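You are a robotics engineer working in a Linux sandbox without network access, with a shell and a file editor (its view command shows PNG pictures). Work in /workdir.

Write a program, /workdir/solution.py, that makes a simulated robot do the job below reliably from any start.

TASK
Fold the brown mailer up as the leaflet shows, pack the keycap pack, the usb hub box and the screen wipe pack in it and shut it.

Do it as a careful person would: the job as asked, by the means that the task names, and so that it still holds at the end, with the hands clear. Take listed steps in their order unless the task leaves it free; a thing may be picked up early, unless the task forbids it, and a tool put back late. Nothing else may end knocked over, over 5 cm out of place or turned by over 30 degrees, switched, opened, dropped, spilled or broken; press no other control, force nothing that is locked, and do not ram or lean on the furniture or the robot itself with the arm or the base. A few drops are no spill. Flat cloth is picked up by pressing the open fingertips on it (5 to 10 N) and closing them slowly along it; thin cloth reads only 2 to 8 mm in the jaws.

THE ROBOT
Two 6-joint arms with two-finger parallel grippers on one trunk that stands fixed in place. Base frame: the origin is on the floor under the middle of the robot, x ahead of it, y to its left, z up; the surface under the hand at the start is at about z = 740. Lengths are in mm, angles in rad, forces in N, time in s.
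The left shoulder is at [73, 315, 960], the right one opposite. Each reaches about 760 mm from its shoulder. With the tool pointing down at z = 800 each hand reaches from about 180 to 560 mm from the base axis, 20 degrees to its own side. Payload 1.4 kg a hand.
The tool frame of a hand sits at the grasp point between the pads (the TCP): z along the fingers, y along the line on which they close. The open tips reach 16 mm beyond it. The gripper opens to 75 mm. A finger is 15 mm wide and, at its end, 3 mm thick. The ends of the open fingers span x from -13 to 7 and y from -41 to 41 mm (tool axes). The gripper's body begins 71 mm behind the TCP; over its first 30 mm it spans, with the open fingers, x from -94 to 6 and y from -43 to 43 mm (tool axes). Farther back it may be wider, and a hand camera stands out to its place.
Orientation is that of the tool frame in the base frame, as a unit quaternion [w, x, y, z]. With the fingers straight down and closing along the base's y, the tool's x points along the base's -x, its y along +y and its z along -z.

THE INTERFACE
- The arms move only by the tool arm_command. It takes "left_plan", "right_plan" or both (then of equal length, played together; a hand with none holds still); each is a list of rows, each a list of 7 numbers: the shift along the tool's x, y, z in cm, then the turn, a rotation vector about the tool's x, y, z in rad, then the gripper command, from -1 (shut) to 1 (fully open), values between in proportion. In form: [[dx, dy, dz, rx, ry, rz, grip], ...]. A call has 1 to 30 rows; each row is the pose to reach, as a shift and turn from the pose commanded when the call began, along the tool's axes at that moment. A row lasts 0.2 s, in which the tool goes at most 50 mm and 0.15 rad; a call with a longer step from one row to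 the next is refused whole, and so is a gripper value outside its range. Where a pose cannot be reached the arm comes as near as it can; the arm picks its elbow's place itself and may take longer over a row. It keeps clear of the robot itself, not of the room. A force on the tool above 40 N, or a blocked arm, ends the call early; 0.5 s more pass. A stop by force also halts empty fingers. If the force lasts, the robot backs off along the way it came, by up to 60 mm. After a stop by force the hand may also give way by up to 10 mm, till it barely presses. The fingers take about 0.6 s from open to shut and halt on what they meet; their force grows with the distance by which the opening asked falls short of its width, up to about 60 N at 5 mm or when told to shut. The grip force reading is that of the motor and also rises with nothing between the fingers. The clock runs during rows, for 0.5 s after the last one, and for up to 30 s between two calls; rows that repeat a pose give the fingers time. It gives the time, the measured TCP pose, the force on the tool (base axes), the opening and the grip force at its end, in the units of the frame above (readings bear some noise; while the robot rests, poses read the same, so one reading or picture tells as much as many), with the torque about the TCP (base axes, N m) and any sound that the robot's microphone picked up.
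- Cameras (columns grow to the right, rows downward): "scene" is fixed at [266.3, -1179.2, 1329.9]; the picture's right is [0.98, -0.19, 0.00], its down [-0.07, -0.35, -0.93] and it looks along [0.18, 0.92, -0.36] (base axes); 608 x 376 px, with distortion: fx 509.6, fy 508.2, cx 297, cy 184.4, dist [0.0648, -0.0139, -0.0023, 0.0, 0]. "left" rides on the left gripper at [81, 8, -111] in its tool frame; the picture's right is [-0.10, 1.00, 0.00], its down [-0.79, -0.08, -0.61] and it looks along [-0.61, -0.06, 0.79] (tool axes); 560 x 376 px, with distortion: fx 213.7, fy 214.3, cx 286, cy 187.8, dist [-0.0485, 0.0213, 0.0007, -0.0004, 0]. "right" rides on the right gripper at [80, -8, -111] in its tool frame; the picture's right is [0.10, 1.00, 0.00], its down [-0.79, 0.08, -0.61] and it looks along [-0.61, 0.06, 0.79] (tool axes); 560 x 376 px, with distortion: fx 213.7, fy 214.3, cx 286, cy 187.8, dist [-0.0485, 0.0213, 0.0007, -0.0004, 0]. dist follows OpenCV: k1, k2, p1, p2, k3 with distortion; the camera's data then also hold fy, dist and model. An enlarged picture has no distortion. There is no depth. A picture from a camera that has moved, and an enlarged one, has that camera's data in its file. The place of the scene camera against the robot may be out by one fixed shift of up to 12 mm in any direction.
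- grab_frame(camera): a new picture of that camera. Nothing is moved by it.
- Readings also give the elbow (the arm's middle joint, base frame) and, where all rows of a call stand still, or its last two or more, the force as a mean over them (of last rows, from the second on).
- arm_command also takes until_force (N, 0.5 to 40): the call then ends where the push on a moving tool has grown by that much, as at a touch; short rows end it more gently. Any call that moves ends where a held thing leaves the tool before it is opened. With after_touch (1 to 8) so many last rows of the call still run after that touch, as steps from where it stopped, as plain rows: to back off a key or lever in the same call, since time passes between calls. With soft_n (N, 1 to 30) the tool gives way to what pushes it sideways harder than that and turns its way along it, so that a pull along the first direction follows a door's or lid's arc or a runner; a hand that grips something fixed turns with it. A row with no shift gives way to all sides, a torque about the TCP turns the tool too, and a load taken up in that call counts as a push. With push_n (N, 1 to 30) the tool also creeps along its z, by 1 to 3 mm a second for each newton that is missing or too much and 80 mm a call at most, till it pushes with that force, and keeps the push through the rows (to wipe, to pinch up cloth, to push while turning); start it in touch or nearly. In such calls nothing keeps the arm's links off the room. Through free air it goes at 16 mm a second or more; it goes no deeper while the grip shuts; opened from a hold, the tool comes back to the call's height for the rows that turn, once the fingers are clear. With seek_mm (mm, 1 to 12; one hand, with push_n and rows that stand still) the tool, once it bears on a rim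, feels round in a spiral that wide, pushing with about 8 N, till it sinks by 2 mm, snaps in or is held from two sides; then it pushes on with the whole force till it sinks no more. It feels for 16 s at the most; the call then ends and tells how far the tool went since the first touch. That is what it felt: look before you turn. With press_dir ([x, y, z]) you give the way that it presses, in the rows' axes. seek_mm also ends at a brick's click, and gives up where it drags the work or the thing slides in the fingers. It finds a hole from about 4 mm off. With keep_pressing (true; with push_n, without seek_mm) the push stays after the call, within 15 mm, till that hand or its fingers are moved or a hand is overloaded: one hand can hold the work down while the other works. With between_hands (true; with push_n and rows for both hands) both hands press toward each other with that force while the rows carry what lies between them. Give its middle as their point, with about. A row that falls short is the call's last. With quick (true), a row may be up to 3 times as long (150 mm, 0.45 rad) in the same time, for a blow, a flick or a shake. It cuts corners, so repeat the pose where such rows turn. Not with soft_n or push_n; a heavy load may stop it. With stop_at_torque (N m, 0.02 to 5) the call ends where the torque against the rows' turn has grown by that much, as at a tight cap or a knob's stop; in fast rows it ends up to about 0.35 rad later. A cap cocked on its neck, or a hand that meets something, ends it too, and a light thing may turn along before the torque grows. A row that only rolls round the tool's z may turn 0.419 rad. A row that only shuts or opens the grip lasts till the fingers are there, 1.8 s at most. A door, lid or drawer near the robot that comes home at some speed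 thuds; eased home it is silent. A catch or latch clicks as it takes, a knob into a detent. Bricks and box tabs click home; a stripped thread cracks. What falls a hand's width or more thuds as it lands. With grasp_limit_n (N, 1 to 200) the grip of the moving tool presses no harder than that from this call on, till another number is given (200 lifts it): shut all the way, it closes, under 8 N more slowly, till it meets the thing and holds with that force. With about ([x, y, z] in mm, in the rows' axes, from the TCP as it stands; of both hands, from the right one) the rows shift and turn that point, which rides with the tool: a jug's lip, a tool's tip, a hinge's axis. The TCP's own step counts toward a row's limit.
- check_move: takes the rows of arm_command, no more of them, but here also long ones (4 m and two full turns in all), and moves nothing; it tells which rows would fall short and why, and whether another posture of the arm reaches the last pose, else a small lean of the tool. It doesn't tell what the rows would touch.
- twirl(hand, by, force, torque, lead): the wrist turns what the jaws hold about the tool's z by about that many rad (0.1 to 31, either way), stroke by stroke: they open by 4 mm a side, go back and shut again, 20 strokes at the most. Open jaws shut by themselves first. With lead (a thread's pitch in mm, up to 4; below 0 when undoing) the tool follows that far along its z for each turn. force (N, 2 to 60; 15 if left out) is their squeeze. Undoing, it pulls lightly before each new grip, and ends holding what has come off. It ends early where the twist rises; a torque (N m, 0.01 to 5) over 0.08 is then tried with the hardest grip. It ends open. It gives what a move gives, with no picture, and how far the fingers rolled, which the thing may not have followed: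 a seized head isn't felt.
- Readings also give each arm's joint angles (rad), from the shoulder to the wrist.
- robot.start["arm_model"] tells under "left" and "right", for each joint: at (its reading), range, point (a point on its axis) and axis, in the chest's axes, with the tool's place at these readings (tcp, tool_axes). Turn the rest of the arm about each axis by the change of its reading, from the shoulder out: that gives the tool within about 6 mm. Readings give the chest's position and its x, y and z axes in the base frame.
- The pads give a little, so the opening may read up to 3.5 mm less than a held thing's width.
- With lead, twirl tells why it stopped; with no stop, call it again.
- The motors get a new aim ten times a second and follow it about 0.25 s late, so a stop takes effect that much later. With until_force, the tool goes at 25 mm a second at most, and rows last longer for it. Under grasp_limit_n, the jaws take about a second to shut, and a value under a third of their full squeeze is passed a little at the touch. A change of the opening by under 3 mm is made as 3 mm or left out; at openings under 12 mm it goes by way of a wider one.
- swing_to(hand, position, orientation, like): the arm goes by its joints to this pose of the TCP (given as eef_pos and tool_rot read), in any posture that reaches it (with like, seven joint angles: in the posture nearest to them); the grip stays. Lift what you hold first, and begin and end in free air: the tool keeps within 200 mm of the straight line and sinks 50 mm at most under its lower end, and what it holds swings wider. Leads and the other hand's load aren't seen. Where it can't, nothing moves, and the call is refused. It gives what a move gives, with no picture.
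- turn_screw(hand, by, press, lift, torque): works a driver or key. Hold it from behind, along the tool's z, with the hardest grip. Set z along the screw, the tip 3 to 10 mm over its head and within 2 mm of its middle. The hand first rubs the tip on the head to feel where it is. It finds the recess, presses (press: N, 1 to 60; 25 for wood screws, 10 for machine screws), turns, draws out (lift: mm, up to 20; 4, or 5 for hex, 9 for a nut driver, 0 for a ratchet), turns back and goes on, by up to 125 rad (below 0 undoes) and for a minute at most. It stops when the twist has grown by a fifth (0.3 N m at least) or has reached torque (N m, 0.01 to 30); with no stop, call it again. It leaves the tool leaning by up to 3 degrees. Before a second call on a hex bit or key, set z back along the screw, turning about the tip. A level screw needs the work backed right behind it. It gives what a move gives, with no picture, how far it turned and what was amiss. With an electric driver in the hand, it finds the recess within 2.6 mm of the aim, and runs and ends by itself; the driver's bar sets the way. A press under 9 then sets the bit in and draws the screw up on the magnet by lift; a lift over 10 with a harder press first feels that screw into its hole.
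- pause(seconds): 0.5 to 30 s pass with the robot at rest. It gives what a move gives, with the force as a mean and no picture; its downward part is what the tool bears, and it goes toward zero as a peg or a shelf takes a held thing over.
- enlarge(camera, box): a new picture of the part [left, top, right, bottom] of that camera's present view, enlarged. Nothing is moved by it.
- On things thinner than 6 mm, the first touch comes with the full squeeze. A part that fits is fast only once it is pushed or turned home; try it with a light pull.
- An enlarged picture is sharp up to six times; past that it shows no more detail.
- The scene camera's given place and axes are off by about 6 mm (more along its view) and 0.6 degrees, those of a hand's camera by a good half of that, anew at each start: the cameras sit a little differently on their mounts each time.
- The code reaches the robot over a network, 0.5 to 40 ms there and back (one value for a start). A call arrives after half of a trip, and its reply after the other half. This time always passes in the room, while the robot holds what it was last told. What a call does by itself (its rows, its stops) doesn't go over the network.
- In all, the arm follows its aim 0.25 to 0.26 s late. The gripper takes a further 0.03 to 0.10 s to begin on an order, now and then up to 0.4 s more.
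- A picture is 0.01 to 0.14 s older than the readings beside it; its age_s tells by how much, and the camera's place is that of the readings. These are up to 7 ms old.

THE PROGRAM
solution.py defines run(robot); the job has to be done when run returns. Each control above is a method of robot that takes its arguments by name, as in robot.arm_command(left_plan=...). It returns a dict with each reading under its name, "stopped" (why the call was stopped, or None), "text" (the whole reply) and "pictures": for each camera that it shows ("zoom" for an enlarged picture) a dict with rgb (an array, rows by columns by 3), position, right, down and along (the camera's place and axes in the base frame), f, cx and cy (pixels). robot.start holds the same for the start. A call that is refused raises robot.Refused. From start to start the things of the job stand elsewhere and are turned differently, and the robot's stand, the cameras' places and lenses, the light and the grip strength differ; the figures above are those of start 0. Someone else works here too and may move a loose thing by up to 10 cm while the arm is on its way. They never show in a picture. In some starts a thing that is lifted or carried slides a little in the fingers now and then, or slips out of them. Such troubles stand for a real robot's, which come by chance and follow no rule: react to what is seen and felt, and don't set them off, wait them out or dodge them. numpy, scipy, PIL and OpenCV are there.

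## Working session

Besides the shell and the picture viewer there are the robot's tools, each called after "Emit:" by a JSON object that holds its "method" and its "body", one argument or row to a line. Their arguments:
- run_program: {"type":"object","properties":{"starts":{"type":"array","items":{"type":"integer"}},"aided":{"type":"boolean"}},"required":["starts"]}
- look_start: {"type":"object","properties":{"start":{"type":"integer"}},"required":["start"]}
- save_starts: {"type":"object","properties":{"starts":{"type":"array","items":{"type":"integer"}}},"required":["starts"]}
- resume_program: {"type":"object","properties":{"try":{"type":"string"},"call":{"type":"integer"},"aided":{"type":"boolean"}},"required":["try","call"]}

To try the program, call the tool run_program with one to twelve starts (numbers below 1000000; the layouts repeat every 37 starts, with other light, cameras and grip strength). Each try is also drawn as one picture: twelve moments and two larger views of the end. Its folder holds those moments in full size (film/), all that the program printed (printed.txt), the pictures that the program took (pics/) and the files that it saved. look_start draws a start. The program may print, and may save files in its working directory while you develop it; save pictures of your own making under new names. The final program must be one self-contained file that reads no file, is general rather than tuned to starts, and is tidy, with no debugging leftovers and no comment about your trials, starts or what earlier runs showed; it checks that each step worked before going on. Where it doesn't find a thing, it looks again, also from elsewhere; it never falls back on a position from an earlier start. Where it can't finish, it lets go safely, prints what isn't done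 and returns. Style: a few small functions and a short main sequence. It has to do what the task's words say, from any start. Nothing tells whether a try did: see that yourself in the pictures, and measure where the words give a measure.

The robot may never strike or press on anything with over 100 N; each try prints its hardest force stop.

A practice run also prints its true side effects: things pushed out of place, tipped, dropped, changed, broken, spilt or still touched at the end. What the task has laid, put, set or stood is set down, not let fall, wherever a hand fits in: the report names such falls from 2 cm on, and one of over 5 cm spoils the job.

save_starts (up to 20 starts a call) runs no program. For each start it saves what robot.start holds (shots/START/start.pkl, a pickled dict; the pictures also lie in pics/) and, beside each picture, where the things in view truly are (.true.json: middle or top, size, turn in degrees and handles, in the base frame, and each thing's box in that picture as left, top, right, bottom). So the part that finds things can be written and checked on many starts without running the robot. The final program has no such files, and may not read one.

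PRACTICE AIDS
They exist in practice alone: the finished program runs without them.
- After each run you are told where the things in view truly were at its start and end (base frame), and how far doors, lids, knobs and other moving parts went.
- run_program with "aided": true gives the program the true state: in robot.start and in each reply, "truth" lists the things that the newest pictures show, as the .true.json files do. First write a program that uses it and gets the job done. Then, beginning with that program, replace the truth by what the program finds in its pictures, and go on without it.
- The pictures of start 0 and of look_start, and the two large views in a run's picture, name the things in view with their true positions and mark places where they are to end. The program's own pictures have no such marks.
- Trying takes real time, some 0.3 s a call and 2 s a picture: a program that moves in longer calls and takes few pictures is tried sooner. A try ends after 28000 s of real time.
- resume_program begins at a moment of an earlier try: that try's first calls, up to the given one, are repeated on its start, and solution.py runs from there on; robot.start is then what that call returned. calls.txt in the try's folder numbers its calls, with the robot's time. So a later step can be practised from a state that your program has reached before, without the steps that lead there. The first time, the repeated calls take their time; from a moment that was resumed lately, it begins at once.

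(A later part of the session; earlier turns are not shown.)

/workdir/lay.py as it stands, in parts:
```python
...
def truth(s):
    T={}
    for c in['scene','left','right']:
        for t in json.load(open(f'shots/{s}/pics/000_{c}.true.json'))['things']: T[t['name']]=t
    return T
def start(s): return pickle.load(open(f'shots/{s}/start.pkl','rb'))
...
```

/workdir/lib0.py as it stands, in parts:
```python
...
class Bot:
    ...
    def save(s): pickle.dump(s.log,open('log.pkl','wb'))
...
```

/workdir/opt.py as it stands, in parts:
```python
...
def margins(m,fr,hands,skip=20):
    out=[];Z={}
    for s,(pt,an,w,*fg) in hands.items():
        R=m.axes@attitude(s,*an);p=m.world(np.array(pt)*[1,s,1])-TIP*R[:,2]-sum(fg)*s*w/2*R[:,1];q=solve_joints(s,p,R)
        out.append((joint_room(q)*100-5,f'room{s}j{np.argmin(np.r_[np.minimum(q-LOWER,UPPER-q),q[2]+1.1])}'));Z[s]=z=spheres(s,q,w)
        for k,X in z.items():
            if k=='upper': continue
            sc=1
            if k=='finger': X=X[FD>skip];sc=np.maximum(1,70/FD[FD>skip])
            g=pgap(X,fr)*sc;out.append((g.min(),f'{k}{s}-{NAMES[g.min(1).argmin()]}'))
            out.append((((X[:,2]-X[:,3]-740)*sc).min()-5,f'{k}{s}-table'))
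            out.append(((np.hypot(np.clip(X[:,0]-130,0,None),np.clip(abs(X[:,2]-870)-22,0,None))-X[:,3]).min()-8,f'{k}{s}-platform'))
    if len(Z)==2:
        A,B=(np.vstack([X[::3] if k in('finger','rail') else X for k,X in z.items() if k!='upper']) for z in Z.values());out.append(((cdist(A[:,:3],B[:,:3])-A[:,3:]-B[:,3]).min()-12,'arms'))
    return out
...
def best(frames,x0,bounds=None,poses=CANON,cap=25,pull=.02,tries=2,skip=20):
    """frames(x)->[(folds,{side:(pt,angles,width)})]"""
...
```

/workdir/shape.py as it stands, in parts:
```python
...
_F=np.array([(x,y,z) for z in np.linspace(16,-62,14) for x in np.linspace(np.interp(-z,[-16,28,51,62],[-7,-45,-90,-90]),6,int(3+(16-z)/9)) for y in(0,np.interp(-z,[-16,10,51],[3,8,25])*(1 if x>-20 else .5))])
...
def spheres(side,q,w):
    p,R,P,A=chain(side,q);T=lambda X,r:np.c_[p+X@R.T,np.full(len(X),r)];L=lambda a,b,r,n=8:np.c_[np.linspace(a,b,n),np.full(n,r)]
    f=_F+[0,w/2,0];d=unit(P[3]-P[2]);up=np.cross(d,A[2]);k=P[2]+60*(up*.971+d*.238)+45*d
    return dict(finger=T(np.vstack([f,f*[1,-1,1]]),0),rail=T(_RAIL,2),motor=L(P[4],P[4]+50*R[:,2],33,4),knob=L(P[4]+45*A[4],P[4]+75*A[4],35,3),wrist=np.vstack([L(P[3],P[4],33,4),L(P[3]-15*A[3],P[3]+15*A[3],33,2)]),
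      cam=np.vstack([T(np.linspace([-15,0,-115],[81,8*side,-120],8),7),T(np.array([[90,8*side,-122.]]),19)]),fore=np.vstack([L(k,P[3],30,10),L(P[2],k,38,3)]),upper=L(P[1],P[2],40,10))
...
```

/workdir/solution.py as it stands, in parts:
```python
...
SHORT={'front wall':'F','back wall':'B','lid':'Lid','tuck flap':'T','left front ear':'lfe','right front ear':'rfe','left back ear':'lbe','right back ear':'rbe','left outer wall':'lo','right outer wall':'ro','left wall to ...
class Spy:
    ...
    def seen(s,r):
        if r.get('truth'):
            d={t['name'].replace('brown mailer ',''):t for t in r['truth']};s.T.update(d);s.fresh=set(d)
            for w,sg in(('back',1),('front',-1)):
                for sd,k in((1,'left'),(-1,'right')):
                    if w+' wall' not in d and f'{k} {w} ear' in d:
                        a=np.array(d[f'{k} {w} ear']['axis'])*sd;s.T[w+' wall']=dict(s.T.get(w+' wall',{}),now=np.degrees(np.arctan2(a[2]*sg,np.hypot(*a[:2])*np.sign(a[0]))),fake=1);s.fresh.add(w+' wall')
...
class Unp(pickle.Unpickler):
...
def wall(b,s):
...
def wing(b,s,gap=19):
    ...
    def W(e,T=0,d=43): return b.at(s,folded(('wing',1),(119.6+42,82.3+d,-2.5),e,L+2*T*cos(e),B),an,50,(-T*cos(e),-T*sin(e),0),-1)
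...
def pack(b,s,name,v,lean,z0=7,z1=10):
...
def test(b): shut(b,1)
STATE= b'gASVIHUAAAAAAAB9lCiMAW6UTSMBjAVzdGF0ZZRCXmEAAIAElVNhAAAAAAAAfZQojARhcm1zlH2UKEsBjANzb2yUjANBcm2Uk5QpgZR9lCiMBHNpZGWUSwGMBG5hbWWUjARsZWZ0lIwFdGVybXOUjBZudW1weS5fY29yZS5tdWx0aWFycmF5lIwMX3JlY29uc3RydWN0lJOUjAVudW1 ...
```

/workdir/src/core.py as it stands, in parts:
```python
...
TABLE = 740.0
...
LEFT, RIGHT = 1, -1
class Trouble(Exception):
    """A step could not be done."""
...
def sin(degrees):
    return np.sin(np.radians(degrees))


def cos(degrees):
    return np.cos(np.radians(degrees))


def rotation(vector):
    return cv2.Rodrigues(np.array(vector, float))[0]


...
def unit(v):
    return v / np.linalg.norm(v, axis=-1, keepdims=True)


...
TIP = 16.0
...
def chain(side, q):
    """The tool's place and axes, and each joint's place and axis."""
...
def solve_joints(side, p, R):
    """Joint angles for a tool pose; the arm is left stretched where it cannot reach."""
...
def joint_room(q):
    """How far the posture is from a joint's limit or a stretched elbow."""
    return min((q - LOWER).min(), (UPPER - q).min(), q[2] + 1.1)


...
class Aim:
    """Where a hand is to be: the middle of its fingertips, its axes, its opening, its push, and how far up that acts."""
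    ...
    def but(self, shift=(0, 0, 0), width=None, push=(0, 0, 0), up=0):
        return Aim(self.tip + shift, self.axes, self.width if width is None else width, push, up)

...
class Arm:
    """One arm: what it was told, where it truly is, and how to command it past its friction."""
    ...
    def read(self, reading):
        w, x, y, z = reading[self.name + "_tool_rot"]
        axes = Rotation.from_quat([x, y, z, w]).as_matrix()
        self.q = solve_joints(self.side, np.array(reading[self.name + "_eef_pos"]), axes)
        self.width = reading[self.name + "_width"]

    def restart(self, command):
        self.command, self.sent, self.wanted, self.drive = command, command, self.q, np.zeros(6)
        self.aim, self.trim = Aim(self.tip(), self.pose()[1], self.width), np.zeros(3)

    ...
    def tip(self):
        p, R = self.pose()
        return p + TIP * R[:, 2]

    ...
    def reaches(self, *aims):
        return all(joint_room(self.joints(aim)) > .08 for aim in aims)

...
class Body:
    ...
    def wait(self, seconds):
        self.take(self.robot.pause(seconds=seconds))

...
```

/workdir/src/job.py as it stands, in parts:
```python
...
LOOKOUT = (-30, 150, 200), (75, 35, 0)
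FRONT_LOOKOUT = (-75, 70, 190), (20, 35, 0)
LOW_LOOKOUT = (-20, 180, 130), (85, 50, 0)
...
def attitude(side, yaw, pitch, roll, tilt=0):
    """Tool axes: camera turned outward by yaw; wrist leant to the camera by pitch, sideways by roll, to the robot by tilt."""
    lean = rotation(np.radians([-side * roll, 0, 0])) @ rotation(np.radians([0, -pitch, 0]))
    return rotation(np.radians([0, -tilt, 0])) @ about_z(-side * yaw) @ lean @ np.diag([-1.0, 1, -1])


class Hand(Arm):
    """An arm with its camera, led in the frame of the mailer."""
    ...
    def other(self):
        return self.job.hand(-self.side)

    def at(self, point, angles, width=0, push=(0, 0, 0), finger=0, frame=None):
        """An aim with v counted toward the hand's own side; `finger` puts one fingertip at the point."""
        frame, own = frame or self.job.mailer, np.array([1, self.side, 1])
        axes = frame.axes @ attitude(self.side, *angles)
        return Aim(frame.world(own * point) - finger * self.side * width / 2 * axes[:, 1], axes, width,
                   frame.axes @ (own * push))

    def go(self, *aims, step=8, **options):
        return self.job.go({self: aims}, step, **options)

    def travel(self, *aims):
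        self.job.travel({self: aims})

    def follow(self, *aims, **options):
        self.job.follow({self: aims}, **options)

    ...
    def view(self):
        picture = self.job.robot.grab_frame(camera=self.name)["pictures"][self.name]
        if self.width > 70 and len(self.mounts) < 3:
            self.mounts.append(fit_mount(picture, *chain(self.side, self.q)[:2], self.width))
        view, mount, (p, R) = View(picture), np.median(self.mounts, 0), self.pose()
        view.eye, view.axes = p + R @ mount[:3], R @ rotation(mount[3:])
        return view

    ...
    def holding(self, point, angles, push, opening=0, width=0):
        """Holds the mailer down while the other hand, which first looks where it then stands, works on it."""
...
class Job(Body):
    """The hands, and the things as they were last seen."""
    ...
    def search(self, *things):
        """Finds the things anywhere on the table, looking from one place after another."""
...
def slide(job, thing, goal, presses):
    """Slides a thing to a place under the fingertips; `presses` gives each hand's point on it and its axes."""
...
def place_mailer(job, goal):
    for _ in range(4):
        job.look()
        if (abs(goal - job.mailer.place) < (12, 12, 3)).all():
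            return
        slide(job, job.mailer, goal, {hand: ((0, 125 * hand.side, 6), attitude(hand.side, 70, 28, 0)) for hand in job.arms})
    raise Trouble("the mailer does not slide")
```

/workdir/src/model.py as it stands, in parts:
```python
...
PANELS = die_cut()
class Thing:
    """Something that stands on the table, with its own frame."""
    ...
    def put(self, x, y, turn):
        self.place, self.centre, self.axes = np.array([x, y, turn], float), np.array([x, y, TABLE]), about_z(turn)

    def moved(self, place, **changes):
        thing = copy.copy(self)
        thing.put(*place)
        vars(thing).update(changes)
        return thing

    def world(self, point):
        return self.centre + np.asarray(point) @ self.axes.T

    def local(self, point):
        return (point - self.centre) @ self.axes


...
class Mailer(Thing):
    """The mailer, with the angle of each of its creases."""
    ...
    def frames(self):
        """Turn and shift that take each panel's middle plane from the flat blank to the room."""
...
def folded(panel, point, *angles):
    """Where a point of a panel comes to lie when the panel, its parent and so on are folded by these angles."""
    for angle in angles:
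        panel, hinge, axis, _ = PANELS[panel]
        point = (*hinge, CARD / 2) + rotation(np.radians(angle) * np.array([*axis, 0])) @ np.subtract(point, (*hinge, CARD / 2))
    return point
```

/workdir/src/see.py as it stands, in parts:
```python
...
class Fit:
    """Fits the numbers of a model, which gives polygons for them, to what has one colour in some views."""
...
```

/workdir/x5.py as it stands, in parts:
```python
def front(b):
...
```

```bash
cd /workdir && cat >> src/job.py <<'EOF'


# ---------------------------------------------------------------- the packs

def hand_for(job, pack):
    return job.hand(np.sign(pack.place[1]))


def grasps(hand, pack):
    """The pitches and turns at which the hand can take the pack, with its camera clear of the box; the best first."""
    found = []
    for pitch in (33, 38, 27, 44):
        for turn in pack.place[2] + np.array([0, 180]):
            aim = hand.at((0, 0, 7), (0, pitch, 0), frame=Thing(*pack.place[:2], turn))
            camera = aim.tip + aim.axes @ (90, 0, -138)
            if hand.reaches(aim, aim.but((0, 0, 70))) and (abs(camera[1]) > 135 or hand.job.mailer.folds["back"] < 5):
                found.append((pitch, turn))
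    return found


def inspect(hand, pack, aim):
    """Looks at the pack from an aim above it; tells whether it lies where it was thought to."""
    before = pack.place
    hand.travel(*[aim.but((0, 0, 70))] * int(np.linalg.norm(aim.tip - hand.aim.tip) > 120), aim)
    if not locate(pack, [hand.view()]):
        hand.job.search(pack)
    pack.put(*pack.place[:2], before[2] + (pack.place[2] - before[2] + 90) % 180 - 90)
    return np.linalg.norm(pack.place - before) < 15


def draw_near(hand, pack):
    """Slides a pack that is too far off to be taken toward the hand's shoulder."""
    way = (pack.centre - chain(hand.side, hand.q)[2][0]) * (1, 1, 0)
    for pitch in range(25, 60, 5):
        aim = Aim(pack.world((0, 0, 70)), rotation([0, 0, np.arctan2(way[1], way[0])]) @ attitude(hand.side, 0, pitch, 0))
        if hand.reaches(aim, aim.but(15 * unit(way) - (0, 0, 55))):
            break
    if inspect(hand, pack, aim):
        slide(hand.job, pack, pack.place - 90 * unit(way), {hand: ((0, 0, pack.size[2] + 3), aim.axes)})


def take(job, pack, height=7):
    """Grips the pack across its width with the fingertips at this height; gives the hand and its pitch."""
    for _ in range(8):
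        hand = hand_for(job, pack)
        if not grasps(hand, pack):
            draw_near(hand, pack)
            continue
        pitch, turn = grasps(hand, pack)[0]
        pack.put(*pack.place[:2], turn)
        if all(inspect(hand, pack, hand.at((0, 0, z), (0, pitch, 0), 75, frame=pack)) for z in (70, 32)):
            aim = hand.at((0, 0, height), (0, pitch, 0), 75, frame=pack)
            hand.follow(aim.but((0, 0, 15)), aim.but((0, 0, 5)), aim, most=6)
            hand.go(*[aim.but(width=0)] * 7, grasp_limit_n=15)
            if abs(hand.width - pack.size[1] + 1) > 4:
                break
            hand.load = pack
            return hand, pitch
    raise Trouble(f"the {pack.name} was not gripped")


def release(hand, play):
    pack, hand.load = hand.load, None
    if hand.width < pack.size[1] - 6:
        raise Trouble(f"the {pack.name} slipped")
    hand.go(*[hand.aim.but(width=pack.size[1] + play)] * 3, grasp_limit_n=200)


def is_clear(job, pack):
    """Whether the pack lies clear of all that the mailer and the fingers sweep while it is slid and folded."""
    places = [*np.linspace(job.mailer.place, job.first_site, 5), *np.linspace(job.first_site, job.site, 5)]
    swept = [Thing(*place).world((u, v, 0)) for place in places for panel in PANELS.values() for u, v in panel[3]]
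    swept += [Thing(*job.first_site).world((275, 120, 0)), *Thing(*job.site).world([(0, 275, 0), (0, -275, 0)])]
    return np.linalg.norm(swept - pack.centre, axis=1).min() > pack.size[0] / 2 + 35


def make_room(job, pack):
    """Sets the pack aside if it is in the way."""
    if is_clear(job, pack):
        return
    hand, pitch = take(job, pack)
    spots = [pack.moved((x, y, np.degrees(np.arctan2(y - 300 * hand.side, x - 60))))
             for x in range(max(300, int(job.table_edge) + 50), 580, 20) for y in hand.side * np.arange(260, 560, 20)]
    for spot in sorted(spots, key=lambda spot: np.linalg.norm(spot.centre - pack.centre)):
        aim = hand.at((0, 0, 8), (0, pitch, 0), frame=spot)
        gap = min(np.linalg.norm(spot.centre - other.centre) for other in job.packs if other is not pack)
        if gap > 130 and abs(spot.place[1] - job.table_middle) < 500 and hand.reaches(aim) and is_clear(job, spot):
            hand.go(hand.aim.but((0, 0, 30)), aim.but((0, 0, 30)), step=14)
            hand.follow(aim.but((0, 0, 8)), aim)
            pack.put(*spot.place)
            break
    release(hand, 20)
    hand.travel(hand.aim.but((0, 0, 70)))
EOF
cat > src/steps.py <<'EOF'


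# ------------------------------------------------------------------ folding

def overfold(hand, crease, fold, least, first, most, place=LOOKOUT):
    """Folds a crease farther and farther past its place till it springs back to no less than `least`."""
    folds, top = hand.job.mailer.folds, first
    for _ in range(4):
        if folds[crease] >= least:
            return
        fold(top)
        folds[crease] = SPRING_BACK * top
        hand.look(crease, place=place)
        if folds[crease] < .4 * top:
            break
        top = min(most, top * (least + 3) / folds[crease])
    if folds[crease] < least - 4:
        raise Trouble(f"the {crease} crease stays at {folds[crease]:.0f} degrees")


def at_back(hand, angle, bend=1.0, inward=1.0, out=0):
    """The open fingers astride the lid's wing, the far one behind it, as the back wall stands at this angle."""
    def by_angle(*values):
        return np.interp(angle, (10, 40, 80, 100, 125, 155), values)
    lean, along = by_angle(-2, 8, 20, 15, 5, 5), angle + 4 * bend
    slope, overlap = max(lean, angle + 7 * bend - 90), min(16, 70 * sin(min(hand.job.mailer.folds["back"], 90)) - 4)
    edge = folded(("wing", LEFT), (216.3 + out, 100 + .37 * out, 0), 4 * bend, 7 * bend, angle)
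    edge += overlap * np.array([sin(slope), 0, -cos(slope)])
    point = edge + (folded("lid", (152, 79, -2), 7, angle) - edge) * by_angle(0, 0, 0, 0, 1, 1)
    inward, onward = by_angle(5, 3, 1.5, 1.5, 1, 0) * inward, by_angle(1.5, 1.5, 1.2, 1.2, 1.8, 4.5) * bend
    du, dz = arc_push(along, inward, onward)
    return hand.at(point, (by_angle(62, 65, 85, 95, 107, 107), by_angle(36, 36, 42, 48, 56, 56), -lean), 70,
                   (du, -inward * by_angle(.37, .2, 0, 0, 0, 0), dz), 1)


def arc_push(angle, inward, onward):
    """Level and upward part of a push toward the hinge of a panel at this angle and around it."""
    return -inward * cos(angle) - onward * sin(angle), onward * cos(angle) - inward * sin(angle)


def lift_back(hand):
    """Presses a finger pad on the edge of the lid's wing and lifts it, so that the lid stays off the table."""
    def at_edge(angle, inward, onward, out=0, up=0):
        edge = folded(("wing", LEFT), (216.3 + out, 100 + .37 * out, up), min(angle / 3, 6), min(angle * .65, 12), angle)
        push = (-.93 * inward * cos(1.3 * angle) - onward * sin(angle), -.37 * inward,
                -.93 * inward * sin(1.3 * angle) + onward * cos(angle))
        return hand.at(edge, (62, 36, 4 - angle / 2), 70, push, 1)
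    hand.travel(at_edge(0, 0, 0, 10, 25))
    hand.go(at_edge(0, 0, 0, 10), at_edge(0, 0, -2, 10), at_edge(0, 2, -2), at_edge(0, 5, -1), step=6)
    hand.go(*[at_edge(angle, 5, 1) for angle in (1, 3, 10, 20, 30, 40, 50, 55)], step=5)
    hand.job.wait(5)
    hand.go(*[at_edge(angle, 4, 1) for angle in (45, 35)], at_edge(25, 0, 0), at_edge(25, 0, 0, 20), step=6)
    hand.job.mailer.folds["back"] = 18
    hand.look("back")


def fold_back(hand, top):
    rest = hand.job.mailer.folds["back"]
    hand.travel(at_back(hand, rest + 15, 0, 0, 25))
    hand.go(at_back(hand, rest, 0, 0, 14), step=14)
    hand.go(at_back(hand, rest, 0, 0), *[at_back(hand, rest, 0)] * 2,
            *[at_back(hand, angle) for angle in np.linspace(rest + 10, top, 10)], step=9)
    hand.job.wait(DWELL)
    hand.go(*[at_back(hand, angle) for angle in np.linspace(top, .72 * top, 6)], at_back(hand, .6 * top, .3, 0),
            at_back(hand, .5 * top, 0, 0, 5), at_back(hand, .5 * top, 0, 0, 40), step=10)


def raise_back(job):
    """Raises the back wall half way, so that the lid is clear of the table."""
    hand, folds = job.hand(LEFT), job.mailer.folds
    place_mailer(job, job.first_site)
    with hand.other.holding((0, 40, 6), (90, 30, -5), (0, 0, -18)):
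        if folds["back"] < 10:
            lift_back(hand)
        if folds["back"] < 10:
            raise Trouble("the lid did not come off the table")
        overfold(hand, "back", lambda top: fold_back(hand, top), 40, 95, 100)


def stand_back(job):
    hand = job.hand(LEFT)
    with hand.other.holding((0, 178, 6), (90, 35, 0), (0, 0, -20), 70, 70):
        overfold(hand, "back", lambda top: fold_back(hand, top), 84, 140, 154)


def at_front(hand, angle, inward, onward, out=0, overlap=None):
    """A finger at the front wall's edge; behind the wall by `overlap`, or else with its pad on the edge."""
    lean = -7 + .3 * angle if overlap is None else np.interp(angle, (100, 140), (-10, -18))
    slope, (du, dz) = max(lean, angle - 90), arc_push(angle, inward, onward)
    point = folded("front", (-119 - out, 42, 0), angle) - (overlap or 0) * np.array([sin(slope), 0, cos(slope)])
    return hand.at(point, (90, np.interp(angle, (20, 90), (25, 38)), lean), 36, (-du, 0, dz), -1)


def lift_front(hand):
    hand.travel(at_front(hand, 0, 0, 0, 9).but((0, 0, 25)))
    hand.go(*[at_front(hand, 0, *each) for each in ((0, 0, 9), (0, -2, 9), (2, -2), (8, -2))], step=5)
    hand.go(*[at_front(hand, angle, 9, min(3, 1 + angle / 8)) for angle in (2, 8, 15, 25, 35, 45, 55)], step=3)
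    hand.job.wait(3)
    hand.go(at_front(hand, 55, 0, 3), at_front(hand, 55, 0, 0, 10), step=4)
    hand.job.mailer.folds["front"] = 16
    hand.look("front")


def fold_front(hand, top):
    def at_wall(angle, inward=1, onward=1.0, out=0):
        return at_front(hand, angle, inward * np.interp(angle, (20, 60, 100), (7, 2, 0)),
                        onward * np.interp(angle, (20, 125, 150), (4, 3.5, 7)), out, min(12, 62 * sin(rest) - 3))
    rest = hand.job.mailer.folds["front"]
    hand.travel(at_front(hand, rest, 0, 0, 16, 0).but((0, 0, 15)))
    hand.go(at_wall(rest, 0, 0, 10), at_wall(rest, 0, 0), at_wall(rest, 1, 0), at_wall(rest, 1, .25), step=5)
    hand.go(*[at_wall(angle) for angle in np.linspace(rest + 10, top, 12)], step=4)
    hand.job.wait(DWELL)
    hand.go(*[at_wall(angle, 0, .25) for angle in np.linspace(top, .6 * top, 6)],
            at_wall(.48 * top, 0, 0, 2), at_wall(.5 * top, 0, 0, 35), step=6)


def stand_front(job):
    hand, folds = job.hand(RIGHT), job.mailer.folds
    place_mailer(job, job.site)
    with hand.other.holding((20, 10, 6), (90, 35, 14), (-4, 0, -22)):
        if folds["front"] < 9:
            lift_front(hand)
        if folds["front"] < 9:
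            raise Trouble("the front wall did not come off the table")
        overfold(hand, "front", lambda top: fold_front(hand, top), 85, 140, 154)


def holding_front(hand):
    return hand.holding((-56.5, 55, 45), (90, 35, 0), (0, 0, -18), 30)


def fold_ear(hand, end, name):
    """Sweeps an ear inward with the shut fingers; `end` is 1 at the back and -1 at the front."""
    def at_ear(angle, push=0.0, reach=42, z=38):
        point = (end * (57.5 - reach * sin(angle) + 5 * cos(angle)), 90 + reach * cos(angle) + 5 * sin(angle), z)
        return hand.at(point, (11, 50, 41) if end > 0 else (90, 50, 0), 0, (-end * push * cos(angle), -push * sin(angle), 0))
    hand.travel(at_ear(50, 0, 75, 100), *[at_ear(angle, 0, 75, 50) for angle in (50, 10, -35)])
    hand.go(at_ear(-35), *[at_ear(angle, 1.5) for angle in np.linspace(-15, 143, 10)])
    hand.job.wait(DWELL)
    hand.go(*[at_ear(angle, .5) for angle in (125, 105, 85)], at_ear(60), at_ear(50, 0, 75, 50), at_ear(50, 0, 75, 100), step=10)
    hand.job.mailer.folds[name, hand.side] = 85


def fold_ears(job, side):
    hand, folds = job.hand(side), job.mailer.folds
    with holding_front(hand.other):
        for end, name in ((1, "back ear"), (-1, "front ear")):
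            if folds[name, side] < 45:
                fold_ear(hand, end, name)
        hand.look(("back ear", side), ("front ear", side))
        if min(folds["back ear", side], folds["front ear", side]) < 45:
            raise Trouble("an ear still sticks out")


def nudge_back(hand):
    """Pushes the back wall upright again by the lid's wing."""
    hand.travel(*[hand.at(point, (90, 55, 0)) for point in ((20, 170, 130), (112, 170, 125))])
    hand.go(*[hand.at(point, (90, 55, 0)) for point in ((112, 120, 125), (48, 120, 130), (80, 120, 130), (80, 170, 130),
                                                        (20, 170, 150))], step=12)
    hand.look("back")


def lift_side(hand):
    """Presses a finger pad on the edge of the side wall and lifts it, so that it stays off the table."""
    def at_edge(angle, inward=0, onward=0.0, reach=63.4):
        return hand.at((-5, 160 + reach * cos(angle), 4.5 + reach * sin(angle)), (0, 30, 8 + angle / 3), 50,
                       (0, *arc_push(angle, inward, onward)), 1)
    hand.travel(at_edge(0, reach=74).but((0, 0, 25)))
    hand.go(at_edge(0, reach=71), at_edge(0, 0, -2, 71), step=6)
    hand.trim[2] = (hand.tip() - hand.aim.tip)[2]
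    hand.go(at_edge(0, 0, -1, 71), at_edge(0, 2, -1), *[at_edge(0, 4, -1)] * 2, at_edge(0, 4), step=6)
    hand.go(*[at_edge(angle, 4, np.interp(angle, (20, 50), (1, 1.8))) for angle in (8, 20, 35, 50, 60)], step=4)
    hand.job.wait(3)
    hand.go(at_edge(45, 2, 1), at_edge(35), at_edge(30, reach=78), step=5)
    hand.job.mailer.folds["top", hand.side] = 18
    hand.look(("top", hand.side), place=SIDE_LOOKOUT)


def side_edge(hand, angle):
    """The free edge of the hand's side wall when its outer wall stands at this angle."""
    folds = hand.job.mailer.folds
    return folded(("inner", LEFT), (-5, 224.5, 0), folds["inner", hand.side], folds["top", hand.side], angle)


def roll_side(hand):
    """Gets the shut fingers under the side wall's edge and rolls it up, over the ears and down into the box."""
    def under_edge(angle, inward=1, onward=1, out=0):
        slope = max(63, angle + folds["top", hand.side])
        point = side_edge(hand, angle) + (0, 3 + out, 0) - overlap * np.array([0, cos(slope), sin(slope)])
        return hand.at(point, (0, 35, 38), 0, (0, *arc_push(angle, inward, onward)))
    folds = hand.job.mailer.folds
    rest = folds["outer", hand.side]
    overlap = min(18, side_edge(hand, rest)[2] - 5)
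    hand.travel(under_edge(rest + 10, 0, 0, 25).but((0, 0, 20)))
    hand.go(under_edge(rest, 0, 0, 15), under_edge(rest, 0, 0), under_edge(rest, 1, 0), step=5)
    hand.go(*[under_edge(angle) for angle in (15, 30, 45) if angle > rest],
            *[hand.at((np.interp(z, (25, 88), (12, 5)), v, z), (0, 40, roll), width, (0, *push), -1)
              for v, z, roll, width, *push in ROLL_PATH], step=5)


def latch_side(hand):
    """Squeezes the double wall and presses its top with the palm; tells whether the tabs clicked."""
    def astride(z, width, force=0):
        return hand.at((16, 89.8 - max(0, width - 10) / 4, z), (0, 44, 0), width).but(push=(0, 0, -force), up=63)
    hand.go(astride(22, 16), step=4)
    clicked = any("click" in hand.go(*[astride(22, width)] * 4, *[astride(15, width, min(force, 18)) for force in range(0, 22, 3)],
                                     astride(16, width, 8), astride(22, width), *[astride(22, 16)] * 2, step=3)
                  for width in (11, 10.2, 9.5))
    hand.go(astride(21, 30), astride(40, 30), astride(90, 30).but(hand.job.mailer.axes @ (-50, 0, 0)))
    return clicked


def fold_side(job, side):
    hand, folds = job.hand(side), job.mailer.folds
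    with holding_front(hand.other):
        if folds["back"] < 84:
            nudge_back(hand)
        if side_edge(hand, folds["outer", side])[2] < 12:
            lift_side(hand)
        if side_edge(hand, folds["outer", side])[2] < 12:
            raise Trouble("the side wall did not come off the table")
        roll_side(hand)
        folds.update({(name, side): 90 for name in ("outer", "top", "inner", "front ear", "back ear")}, front=90, back=89)
        if not latch_side(hand):
            raise Trouble("the tabs did not click")


def fold_tuck(job):
    """Pinches the tuck flap from the side and rolls it over, which also leans the lid back."""
    def at_flap(angle, lid, width=0, v=58):
        return hand.at(folded("tuck", (247.5, v, 1.5), angle, lid, 89), (90, 65, 0, angle + lid - 1), width)

    def fold(top):
        rest, lid, end = folds["tuck"], folds["lid"], .57 * top
        hand.travel(at_flap(rest, lid, 40, 150).but((-50, 0, 20)), at_flap(rest, lid, 40, 110))
        hand.follow(at_flap(rest, lid, 40, 90), at_flap(rest, lid, 40), step=10)
        hand.go(*[at_flap(rest, lid)] * 3,
                *[at_flap(angle, min(0, (angle - 30) / (top - 30) * (74 - top))) for angle in np.linspace(rest, top, 12)])
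        job.wait(5)
        hand.go(*[at_flap(*each) for each in np.linspace((top, 74 - top), (end, -18), 5)],
                *[at_flap(end, -18, 30)] * 2, at_flap(end, -18, 30, 130))
    hand, folds = job.hand(LEFT), job.mailer.folds
    with holding_front(hand.other):
        overfold(hand, "tuck", fold, 57, 115, 130)


def fold_wing(job, side):
    """Sweeps a wing of the lid inward and squeezes it against the lid."""
    def at_wing(angle, push=0.0, reach=43):
        point = folded(("wing", LEFT), (161.6, 82.3 + reach, -2.5), angle, folds["lid"] + 2 * push * cos(angle), 90)
        return hand.at(point, (88, 60, 0, folds["lid"] - 2), 50, (-push * cos(angle), -push * sin(angle), 0), -1)

    def squeeze(gap):
        return hand.at(folded("lid", (161.6, 48, 0), folds["lid"], 90), (88, 60, 0, folds["lid"] - 2), gap, finger=1)

    def fold(top):
        rest = folds["wing", side]
        hand.travel(at_wing(60, 0, 110), at_wing(rest - 20, 0, 80))
        hand.follow(at_wing(rest - 25), *[at_wing(angle, min(3, (angle - rest) / 5)) for angle in np.linspace(rest + 5, 125, 7)],
                    most=15)
        hand.trim[:] = 0
        hand.go(squeeze(35), squeeze(25), *[squeeze(12)] * 2, step=6)
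        job.wait(.5 + (top - 150) / 2)
        hand.go(squeeze(25), squeeze(35), at_wing(125, 1), at_wing(105, .5), at_wing(80), at_wing(60, 0, 60), at_wing(50, 0, 110))
    hand, folds = job.hand(side), job.mailer.folds
    with holding_front(hand.other):
        overfold(hand, ("wing", side), fold, 86, 150, 180, FRONT_LOOKOUT)


# ------------------------------------------------------ packing and shutting

def put_in(job, pack, v):
    """Lays the pack in the box, `v` to the left of its middle."""
    def at_place(z, back=0):
        aim = hand.at((4, v * hand.side, z), (0, min(pitch, 36), -13 * np.sign(v) * hand.side))
        return aim.but(-back * aim.axes[:, 2])
    height, end = (7, 15) if v else (11, 22)
    job.look()
    hand, pitch = take(job, pack, height)
    hand.go(hand.aim.but((0, 0, 40)), step=10)
    hand.trim[:] = 0
    hand.go(hand.at((-50, 190, 100), (0, min(pitch, 36), 0)), at_place(end + 25, 85), at_place(end + 25, 45), step=16)
    hand.follow(at_place(end + 12, 20), at_place(end + 8), at_place(end + 3), at_place(end), most=6)
    release(hand, 6)
    hand.go(*[at_place(*each).but(width=hand.aim.width) for each in ((end, 30), (end + 10, 110))])


def shut(job):
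    """Pulls the lid down by its tuck flap, which is kept bent so that it goes in behind the front wall."""
    def at_flap(lid, tuck, inward=0.0, along=0.0, reach=38, off=0):
        tilt = max(0, lid - 25)
        point = folded("tuck", (229.5 + reach, 15, -off), tuck, lid, 91) + (0, 0, 3.5 * cos(tilt))
        push = (-inward * cos(lid + tuck) - along * cos(lid), 0, -inward * sin(lid + tuck) - along * sin(lid))
        return hand.at(point, (90, 30, 0, tilt), 46, push, -1)

    def on_lid(lid, tilt, force):
        return hand.at(folded("lid", (195.6, 15, 0), lid, 91) + (0, 0, 3.5), (90, 30, 0, tilt), 50, (0, 0, -force), 1)
    hand, folds = job.hand(LEFT), job.mailer.folds
    job.look()
    with hand.other.holding((-10, 91.5, 70), (0, 20, 33), (0, 0, -14)):
        lid, tuck = folds["lid"], folds["tuck"]
        hand.travel(hand.at((0, 170, 225), (90, 30, 0), 46), at_flap(lid, tuck, off=25))
        hand.follow(at_flap(lid, tuck, reach=42, off=5), at_flap(lid, tuck, 1, 0, 42), at_flap(lid + 8, tuck + 15, 3, -.8, 41),
                    *[at_flap(*each) for each in SHUT_PATH], most=10)
        hand.trim[:] = 0
        hand.go(on_lid(70, 35, 2), on_lid(78, 15, 3), on_lid(87, -3, 3), step=4)
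        press = hand.at((-30, 15, 69), (90, 30, 0), 20)
        hand.go(hand.aim.but((0, 0, 25)), press.but((0, 0, 30)), press, press.but(push=(0, 0, -5)), step=6)
        job.wait(DWELL)
        hand.go(press, press.but((0, 0, 40)), step=4)
    folds.update(lid=90, tuck=90)
    job.look("lid", place=LOW_LOOKOUT)
    if folds["lid"] < 85:
        raise Trouble("the lid stands open")


# ------------------------------------------------------------------ the job

def let_go(job):
    """Opens the fingers a little and draws both hands up and out."""
    for hand in job.arms:
        hand.load = None
        hand.restart(hand.sent)
    for hand in job.arms:
        aim = hand.aim.but(width=min(75, hand.width + 20))
        back = aim.but((0, 0, 15) - 60 * aim.axes[:, 2])
        if aim.tip[2] < TABLE + 190:
            hand.go(aim, aim, back, back.but((0, 0, max(0, TABLE + 170 - back.tip[2]))), grasp_limit_n=200)


def steps(job):
    wipes, keycaps, hub = job.packs
    return [("find the things", survey),
            *[("set the packs aside", make_room, pack) for pack in job.packs],
            ("raise the lid", raise_back),
            ("stand the front wall up", stand_front),
            ("stand the back wall up", stand_back),
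            *[("fold the ears in", fold_ears, side) for side in (LEFT, RIGHT)],
            *[("roll the side walls in", fold_side, side) for side in (RIGHT, LEFT)],
            ("fold the tuck flap", fold_tuck),
            *[("fold the lid's wings", fold_wing, side) for side in (LEFT, RIGHT)],
            *[(f"pack the {pack.name}", put_in, pack, v) for pack, v in ((wipes, -47), (keycaps, 49.5), (hub, 0))],
            ("shut the lid", shut)]
EOF
python3 - <<'EOF'
s=open('src/steps.py').read()
s=s.replace('''def overfold(''','''SPRING_BACK = .58  # the share of its deepest fold that a crease keeps, about
DWELL = 12  # seconds for which a fold is held so that it sets
SIDE_LOOKOUT = (-70, 190, 70), (0, 35, 0)
# v, z, roll, opening and push of the inner finger as it takes a side wall over and down
ROLL_PATH = ((120, 92, 30, 75, -1, 0), (80, 100, 20, 75, -1, -.5), (55, 90, 18, 75, -1, -1.5), (42, 68, 15, 75, 0, -2),
             (46, 45, 8, 54, 1, -1.5), (50, 25, 3, 48, 1, 0), (58, 13, 0, 40, 0, 0), (70, 13, 0, 27, 0, 0), (80, 14, 0, 16, 0, 0))
# angles of the lid and of its tuck flap, and the push on the flap and along it, as the lid comes down
SHUT_PATH = ((5, 90, 3.3, 0, 40), (16, 93, 3.3, .5), (27, 96, 3.3, .8), (38, 102, 3.3, 1.4), (49, 108, 3.3, 1.9),
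             (57, 109, 3.3, 1.9), (63, 109, 3, 1.9), (69, 106, 2.5, 1.9))


def overfold(''',1)
open('src/steps.py','w').write(s)
EOF
cat > dev.py <<'EOF'
# ---- development harness
import pickle, base64, traceback, time, sys, types, io, zlib
np.set_printoptions(precision=1,suppress=True,linewidth=200)
NAME={'front wall':'front','back wall':'back','lid':'lid','tuck flap':'tuck'};SHORT=dict(front='F',back='B',lid='Lid',tuck='T')
for _s,_k in((1,'left'),(-1,'right')):
    for _a,_b,_c in(('front ear','front ear','fe'),('back ear','back ear','be'),('outer wall','outer','o'),('wall top','top','t'),('inner wall','inner','i'),('lid wing','wing','w')): NAME[_k+' '+_a]=(_b,_s);SHORT[_b,_s]=_k[0]+_c
def true_mailer(T,fresh):
    m=T['brown mailer'];an=[np.radians(m['yaw']+90)]
    for k,o in(('front wall',90),('back wall',-90),('left outer wall',0),('right outer wall',180)):
        if k in fresh and 'fake' not in T[k]: an+=[np.arctan2(T[k]['axis'][1],T[k]['axis'][0])-np.radians(o)]*2
    r=Mailer(*m['centre'][:2],np.degrees(np.angle(np.exp(2j*np.array(an)).sum())/2));r.folds.update({v:float(T[k]['now']) for k,v in NAME.items() if k in T});return r
def I(x): return str(np.round(x).astype(int).tolist()).replace(',','')
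class Spy:
    def __init__(s,r):
        s.r=r;s.start=r.start;s.Refused=r.Refused;s.n=0;s.f=open('out.txt','w');s.T={};s.fresh=set();s.log=[];s.marks={};s.tag='';s.kw={};s.job=None;s.last=r.start;s.old={};s.moves=[];s.looks=[]
        s.seen(r.start)
        if 'scene' in r.start.get('pictures',{}): s.scene={k:v for k,v in r.start['pictures']['scene'].items() if k!='rgb'}
    def seen(s,r):
        if r.get('truth'):
            d={t['name'].replace('brown mailer ',''):t for t in r['truth']};s.T.update(d);s.fresh=set(d)
            for w,sg in(('back',1),('front',-1)):
                for sd,k in((1,'left'),(-1,'right')):
                    if w+' wall' not in d and f'{k} {w} ear' in d:
                        a=np.array(d[f'{k} {w} ear']['axis'])*sd;s.T[w+' wall']=dict(s.T.get(w+' wall',{}),now=np.degrees(np.arctan2(a[2]*sg,np.hypot(*a[:2])*np.sign(a[0]))),fake=1);s.fresh.add(w+' wall')
    def P(s,*a): print(*a,file=s.f,flush=True)
    def __getattr__(s,name):
        def call(**kw):
            r=getattr(s.r,name)(**kw);s.n+=1;s.seen(r);s.kw=kw
            if 't' in r and 'left_width' in r: s.last=r
            if r.get('stopped'): s.P('! STOPPED',s.n,r['stopped'][:110])
            for l in r['text'].split('\n'):
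                if name=='arm_command' and l.strip() and not l.startswith(('t:','left_','right_','left joints','right joints','chest','stopped','truth')): s.P('!',s.n,l[:200])
            for k,p in (r.get('pictures') or {}).items():
                if name in('grab_frame','enlarge'): s.log.append(dict(n=s.n,tag=s.tag,cam=kw['camera'],pic={**p,'rgb':cv2.imencode('.png',p['rgb'])[1]},T=dict(s.T),fresh=s.fresh,state=s.state()))
            return r
        return call
    def state(s):
        if s.job is None: return
        s.job.robot=None;b=zlib.compress(pickle.dumps(s.job));s.job.robot=s;return b
    def mark(s,name): s.marks[name]=dict(n=s.n,state=s.state(),scene=s.scene,T=dict(s.T))
    def zoom(s,P,half,tag=''):
        c=s.scene;d=np.array(P)-c['position'];z=d@c['along'];s.tag=tag
        x=c['cx']+c['f']*(d@c['right'])/z;y=c['cy']+c['f']*(d@c['down'])/z;h=c['f']*half/z
        s.enlarge(camera='scene',box=[int(v) for v in(max(0,x-1.6*h),max(0,y-h),min(608,x+1.6*h),min(376,y+h))]);s.tag=''
    def new(s,k,v):
        r='' if s.old.get(k)==v else v;s.old[k]=v;return r
    def place(s,x,y,turn):
        a,b=getattr(s.job,'gauge',(Thing(),Thing()));return np.r_[b.world(a.local(np.array([x,y,740])))[:2],turn-a.place[2]+b.place[2]]
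    def packs(s):
        o='';m=s.job.mailer
        for p in s.job.packs:
            if p.name in s.fresh:
                t=s.T[p.name];q=s.place(*t['centre'][:2],t['yaw'])
                if s.new(p.name,str((t['centre'],t['yaw'],t.get('tilt')))): o+=f" {p.name[:3]}{I(m.local(np.r_[q[:2],t['centre'][2]]))}{(q[2]-m.place[2]+90)%180-90:.0f}/{t.get('tilt')}"
        return o
    def st(s,tag=''):
        b=s.job;m=b.mailer
        o=f"{tag} #{s.n} "+' '.join(s.new(a.name,f"{a.name[0].upper()}{I(m.local(a.tip()))}e{I(m.axes.T@(a.tip()-a.aim.tip))}w{a.width:.0f}"+(f"f{s.last[a.name+'_contact_force'][2]:.0f}" if a.name+'_plan' in s.kw and s.last[a.name+'_contact_force'][2]>8 else '')) for a in b.arms)
        if 'brown mailer' in s.fresh: t=s.T['brown mailer'];o+=s.new('M',f" M{I(s.place(*true_mailer(s.T,s.fresh).place)-m.place)}"+(f"/{t.get('tilt')}" if t.get('tilt') else ''))
        o+=' '+' '.join(s.new(k,f"{SHORT[NAME[k]]}={round(s.T[k]['now'])}") for k in sorted(s.fresh) if k in NAME and (abs(s.T[k]['now'])>1.6 or k in s.old))
        s.P('   '+' '.join((o+s.packs()).split()))
def _wrap(cls,name,after):
    f=getattr(cls,name)
    def g(*a,**k):
        try: return f(*a,**k)
        finally: after(*a,**k)
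    setattr(cls,name,g)
def _caller():
    f=sys._getframe(2)
    while f.f_code.co_name in('g','go','travel','follow','<genexpr>','<lambda>'): f=f.f_back
    return f.f_code.co_name
def _went(b,ways,step=8,**k):
    S.st(_caller())
    for a in ways:
        if not a.aim.push.any(): S.moves.append((a.side,step,_caller(),a.q,a.wanted,a.command,a.drive))
def _agree(f,_=Fit.agreement): S.agree=_(f);return S.agree
def _looked(b,*c,hands=(),**k):
    m=b.mailer;o=f"look {len(hands) and hands[0].name[0]} #{S.n} {I(m.place)} a={S.agree:.2f}"
    t=true_mailer(S.T,S.fresh) if S.T else None
    if t: o+=f" err{m.place-S.place(*t.place)}"
    for n,a in m.folds.items():
        if S.new(('est',n),f'{a:.1f}') not in('','0.0') or (t and abs(t.folds[n]-a)>8): o+=f" {SHORT[n]}={a:.0f}"+(f"({t.folds[n]:.0f})" if t else '')
    S.P(' '+' '.join(o.split()));S.looks.append((S.n,c,len(hands) or 2))
def _locate(th,views,_=locate):
    r=_(th,views);t=S.T.get(th.name);o=''
    if t and r: e=th.place-S.place(*t['centre'][:2],t['yaw']);e[2]=(e[2]+90)%180-90;o=f'err{e}'
    S.P(f' locate #{S.n}',th.name[:6],r,I(th.place),o);return r
def hooks():
    global locate
    _wrap(Body,'go',_went);_wrap(Body,'wait',lambda b,t:S.st('wait'));_wrap(Job,'look',_looked);Fit.agreement=_agree;locate=_locate
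    _wrap(Arm,'learn',lambda a,m,c,_:S.P('  learn',a.name,m*np.repeat([1,1000],3),np.sqrt(np.diag(c))*np.repeat([1,1000],3),round(S.agree,2)))
class Unp(pickle.Unpickler):
    def find_class(s,m,n): return globals()[n] if not m.startswith(('numpy','builtins','copyreg')) and n in globals() else super().find_class(m,n)
def loads(b): return Unp(io.BytesIO(zlib.decompress(b))).load()
_m=types.ModuleType('sol');sys.modules['sol']=_m
for _k,_v in list(globals().items()):
    if isinstance(_v,type) and _v.__module__==Spy.__module__ and _v is not Spy: setattr(_m,_k,_v);_v.__module__='sol'
FIRST,LAST,TRIES=0,99,1
def run(robot):
    global S
    S=Spy(robot);hooks()
    try:
        if 'STATE' in globals():
            d=pickle.loads(base64.b64decode(STATE));b=loads(d['state']);b.robot=S;S.n=d['n'];S.scene=d['scene'];S.T={**d['T'],**S.T} if S.T else {}
        else: b=Job(S)
        S.job=b
        if 'test' in globals(): return test(b)
        for i,(name,step,*args) in list(enumerate(steps(b)))[FIRST:LAST+1]:
            S.mark(str(i));S.P(f'== {i} {name} call {S.n} t={S.last["t"]:.0f}')
            step(b,*args) if TRIES==1 else attempt(b,step,*args)
            if i==0 and S.T: b.gauge=(true_mailer(S.T,S.fresh),Thing(*b.mailer.place));S.P(' sites',I(b.first_site),I(b.site))
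        S.mark(str(i+1));S.P(f'== END call {S.n} t={S.last["t"]:.0f}')
    except Exception as e:
        S.P('== FAIL',repr(e),[f'{f.name}:{f.lineno}' for f in traceback.extract_tb(e.__traceback__) if f.name!='g']);S.zoom(S.job.mailer.world((0,0,80)),200,'fail')
    finally: pickle.dump(dict(log=S.log,marks=S.marks,moves=S.moves,looks=S.looks),open('log.pkl','wb'))
EOF
cat > mk.sh <<'EOF'
# sh mk.sh 'FIRST,LAST=..' [RUN MARK]
cat src/core.py src/model.py src/see.py src/job.py src/steps.py dev.py > solution.py
if [ -f "$1" ]; then cat $1; else echo "$1"; fi >> solution.py
if [ -n "$2" ]; then python3 -c "
import pickle,base64,glob,sys
f=glob.glob('runs/$2/log.pkl')[0];d=pickle.load(open(f,'rb'))['marks']['$3'];print(f,d['n'],file=sys.stderr)
print('FIRST=$3;STATE=',base64.b64encode(pickle.dumps(d)))" >> solution.py; fi
python3 -c "import ast;ast.parse(open('solution.py').read())"
EOF
cat > ld.py <<'EOF'
for _f in('src/core.py','src/model.py','src/see.py','src/job.py','src/steps.py','dev.py','shape.py'): exec(compile(open(_f).read(),_f,'exec'))
import glob
from PIL import Image
def runlog(r): return pickle.load(open((glob.glob(f'runs/{r}/log.pkl')+glob.glob(f'runs/{r}*/log.pkl'))[0],'rb'))
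def bright(rgb): return (255*np.clip(rgb*1.5/255,0,1)**.8).astype('uint8')
def pic(l): return {**l['pic'],'rgb':cv2.imdecode(l['pic']['rgb'],1)}
def sheet(ims,cols=3,name='v/m.png',scale=1):
    ims=[cv2.resize(i,ims[0].shape[1::-1]) for i in ims];ims=ims+[ims[0]*0]*(-len(ims)%cols);im=np.vstack([np.hstack(ims[i:i+cols]) for i in range(0,len(ims),cols)])
    Image.fromarray(cv2.resize(im,None,fx=scale,fy=scale,interpolation=cv2.INTER_AREA)).save(name)
EOF
cat > dry.py <<'EOF'
# python3 dry.py 'starts' FIRST LAST : kinematic dry run with collision margins
import sys,inspect as insp
exec(open('ld.py').read())
import json
def truth(s):
    T={}
    for c in['scene','left','right']:
        for t in json.load(open(f'shots/{s}/pics/000_{c}.true.json'))['things']: T[t['name']]=t
    return T
rows={1:[],-1:[]};adv=Arm.advance
def advance(s,aim):
    r=adv(s,aim);rows[s.side].append((s.wanted,aim));return r
Arm.advance=advance
def panel_gap(Z,m):
    R,t=m.frames();best=(99,'','')
    for k,X in Z.items():
        if k=='finger' and not FAST: X=X[np.tile(_F[:,2]<-12,2)]
        for i,(n,pn) in enumerate(PANELS.items()):
            L=(X[:,:3]-t[i])@R[i];O=np.float32(pn[3]);near=(abs(L[:,2])<X[:,3]+8)&(L[:,:2]>O.min(0)-45).all(1)&(L[:,:2]<O.max(0)+45).all(1)
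            for l,r in zip(L[near],X[near,3]):
                g=np.hypot(max(0,-cv2.pointPolygonTest(O,(l[0],l[1]),True)),l[2])-r-1.5
                if g<best[0]: best=(round(g),k,n)
    return best
class Fake:
    Refused=KeyError
    def reading(s):
        r=dict(text='click',stopped=None)
        for a in b.arms:
            p,R=chain(a.side,a.wanted)[:2];q=Rotation.from_matrix(R).as_quat();w=a.aim.width
            if w==0 and (a.load or insp.stack()[5].function=='take'): w=CUR.size[1]
            r.update({a.name+'_eef_pos':p,a.name+'_tool_rot':[q[3],*q[:3]],a.name+'_width':w})
        return r
    def arm_command(s,**k):
        global FAST
        n=max(map(len,rows.values()));W={};fs=[];f=sys._getframe(1)
        while f: fs.append((f.f_code.co_name,f.f_lineno));f=f.f_back
        FAST='travel' in dict(fs)
        def bad(k,v,*x):
            if k not in W or v<W[k][0]: W[k]=(round(float(v),2),*x)
        for i in sorted(set(range(0,n,max(1,n//8)))|{n-1}) if ON else []:
            Z={}
            for a in b.arms:
                sd=a.side;q,aim=rows[sd][i] if rows[sd] else (a.wanted,a.aim);Z[sd]=spheres(sd,solve_joints(sd,aim.tip-TIP*aim.axes[:,2],aim.axes),aim.width)
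                if not rows[sd]: continue
                if joint_room(q)<.07: bad('room%d'%sd,joint_room(q),q.round(2).tolist(),i)
                for nm,X in Z[sd].items():
                    z=(X[:,2]-X[:,3]).min()-740
                    if nm!='finger' and z<20: bad('table',z,sd,nm)
                    g=(np.hypot(np.clip(X[:,0]-130,0,None),np.clip(abs(X[:,2]-870)-22,0,None))-X[:,3]).min()
                    if nm!='upper' and g<15: bad('platform',g,sd,nm)
                g=panel_gap(Z[sd],b.mailer)
                if g[0]<4 and (FAST or g[1]!='finger'): bad('panel',*g,sd,i)
            g=gap(Z[1],Z[-1])
            if g[0]<20: bad('arms',*g,i)
        ln=[f'{a}:{l}' for a,l in fs if a not in('go','play','travel','follow','<module>','<lambda>')][:3]
        if W and str(ln) not in SEEN: SEEN.add(str(ln));print(' ',*ln,n,W)
        rows[1].clear();rows[-1].clear();return s.reading()
    def pause(s,**k): return s.reading()
    def grab_frame(s,**k): return s.start
Hand.view=Hand.calibrate=lambda h:None
def look(job,*c,hands=(),place=LOOKOUT):
    job.travel({h:[h.at(*place)] for h in hands or job.arms})
    if 'tuck' in c: job.mailer.folds['lid']=-17
Job.look=look
def locate(th,views):
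    if not th.place.any(): t=T.get(th.name) or T['brown mailer'];th.put(*t['centre'][:2],t['yaw']+90*(th.name=='mailer'))
    return True
for st in eval(sys.argv[1]):
    SEEN=set();T=truth(st);S=Fake();S.start=pickle.load(open(f'shots/{st}/start.pkl','rb'));b=Job(S);print('start',st)
    for i,(name,step,*args) in list(enumerate(steps(b)))[:int(sys.argv[3])+1]:
        ON=i>=int(sys.argv[2]);CUR=args and args[0];p0=getattr(CUR,'place',None)
        try: step(b,*args)
        except Trouble as e: print('  TROUBLE',name,e,[f'{f.name}:{f.lineno}' for f in traceback.extract_tb(e.__traceback__)]);break
        if ON and p0 is not None and abs(CUR.place-p0)[:2].max()>1: print('  moved',CUR.name,I(p0),I(CUR.place))
EOF
time python3 dry.py '[14]' 0 99
```

```text
start 14
  moved usb hub box [552 203 -135] [574 260 -4]
  lift_front:108 stand_front:133 22 {'arms': (17.22, 'rail', 'rail', 21)}
  lift_front:110 stand_front:133 4 {'arms': (17.22, 'rail', 'rail', 0)}
  fold_front:122 overfold:22 stand_front:136 36 {'arms': (7.13, 'rail', 'finger', 35)}
  fold_front:124 overfold:22 stand_front:136 20 {'arms': (7.13, 'rail', 'finger', 0)}
  look:62 look:45 lift_side:187 3 {'platform': (-11.88, -1, 'cam')}
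  roll_side:205 fold_side:233 4 {'platform': (4.37, -1, 'cam')}
  fold:248 overfold:22 fold_tuck:255 26 {'panel': (-3.0, 'rail', ('wing', 1), 1, 24)}
  fold:251 overfold:22 fold_tuck:255 20 {'panel': (-3.0, 'rail', ('wing', 1), 1, 0)}
  fold:273 overfold:22 fold_wing:278 7 {'panel': (-3.0, 'rail', ('wing', 1), 1, 4)}
  put_in:296 16 {'arms': (6.99, 'rail', 'knob', 15)}
  put_in:293 26 {'platform': (13.84, 1, 'cam')}Traceback (most recent call last):
  File "/workdir/dry.py", line 72, in <module>
    try: step(b,*args)
         ~~~~^^^^^^^^^
  File "src/steps.py", line 320, in shut
    job.wait(DWELL)
    ~~~~~~~~^^^^^^^
  File "src/core.py", line 230, in wait
    self.take(self.robot.pause(seconds=seconds))
              ~~~~~~~~~~~~~~~~^^^^^^^^^^^^^^^^^
  File "/workdir/dry.py", line 58, in pause
    def pause(s,**k): return s.reading()
                             ~~~~~~~~~^^
  File "/workdir/dry.py", line 30, in reading
    if w==0 and (a.load or insp.stack()[5].function=='take'): w=CUR.size[1]
                           ~~~~~~~~~~~~^^^
IndexError: list index out of range

real	0m29.585s
user	0m27.:00s
sys	0m1.558s
```

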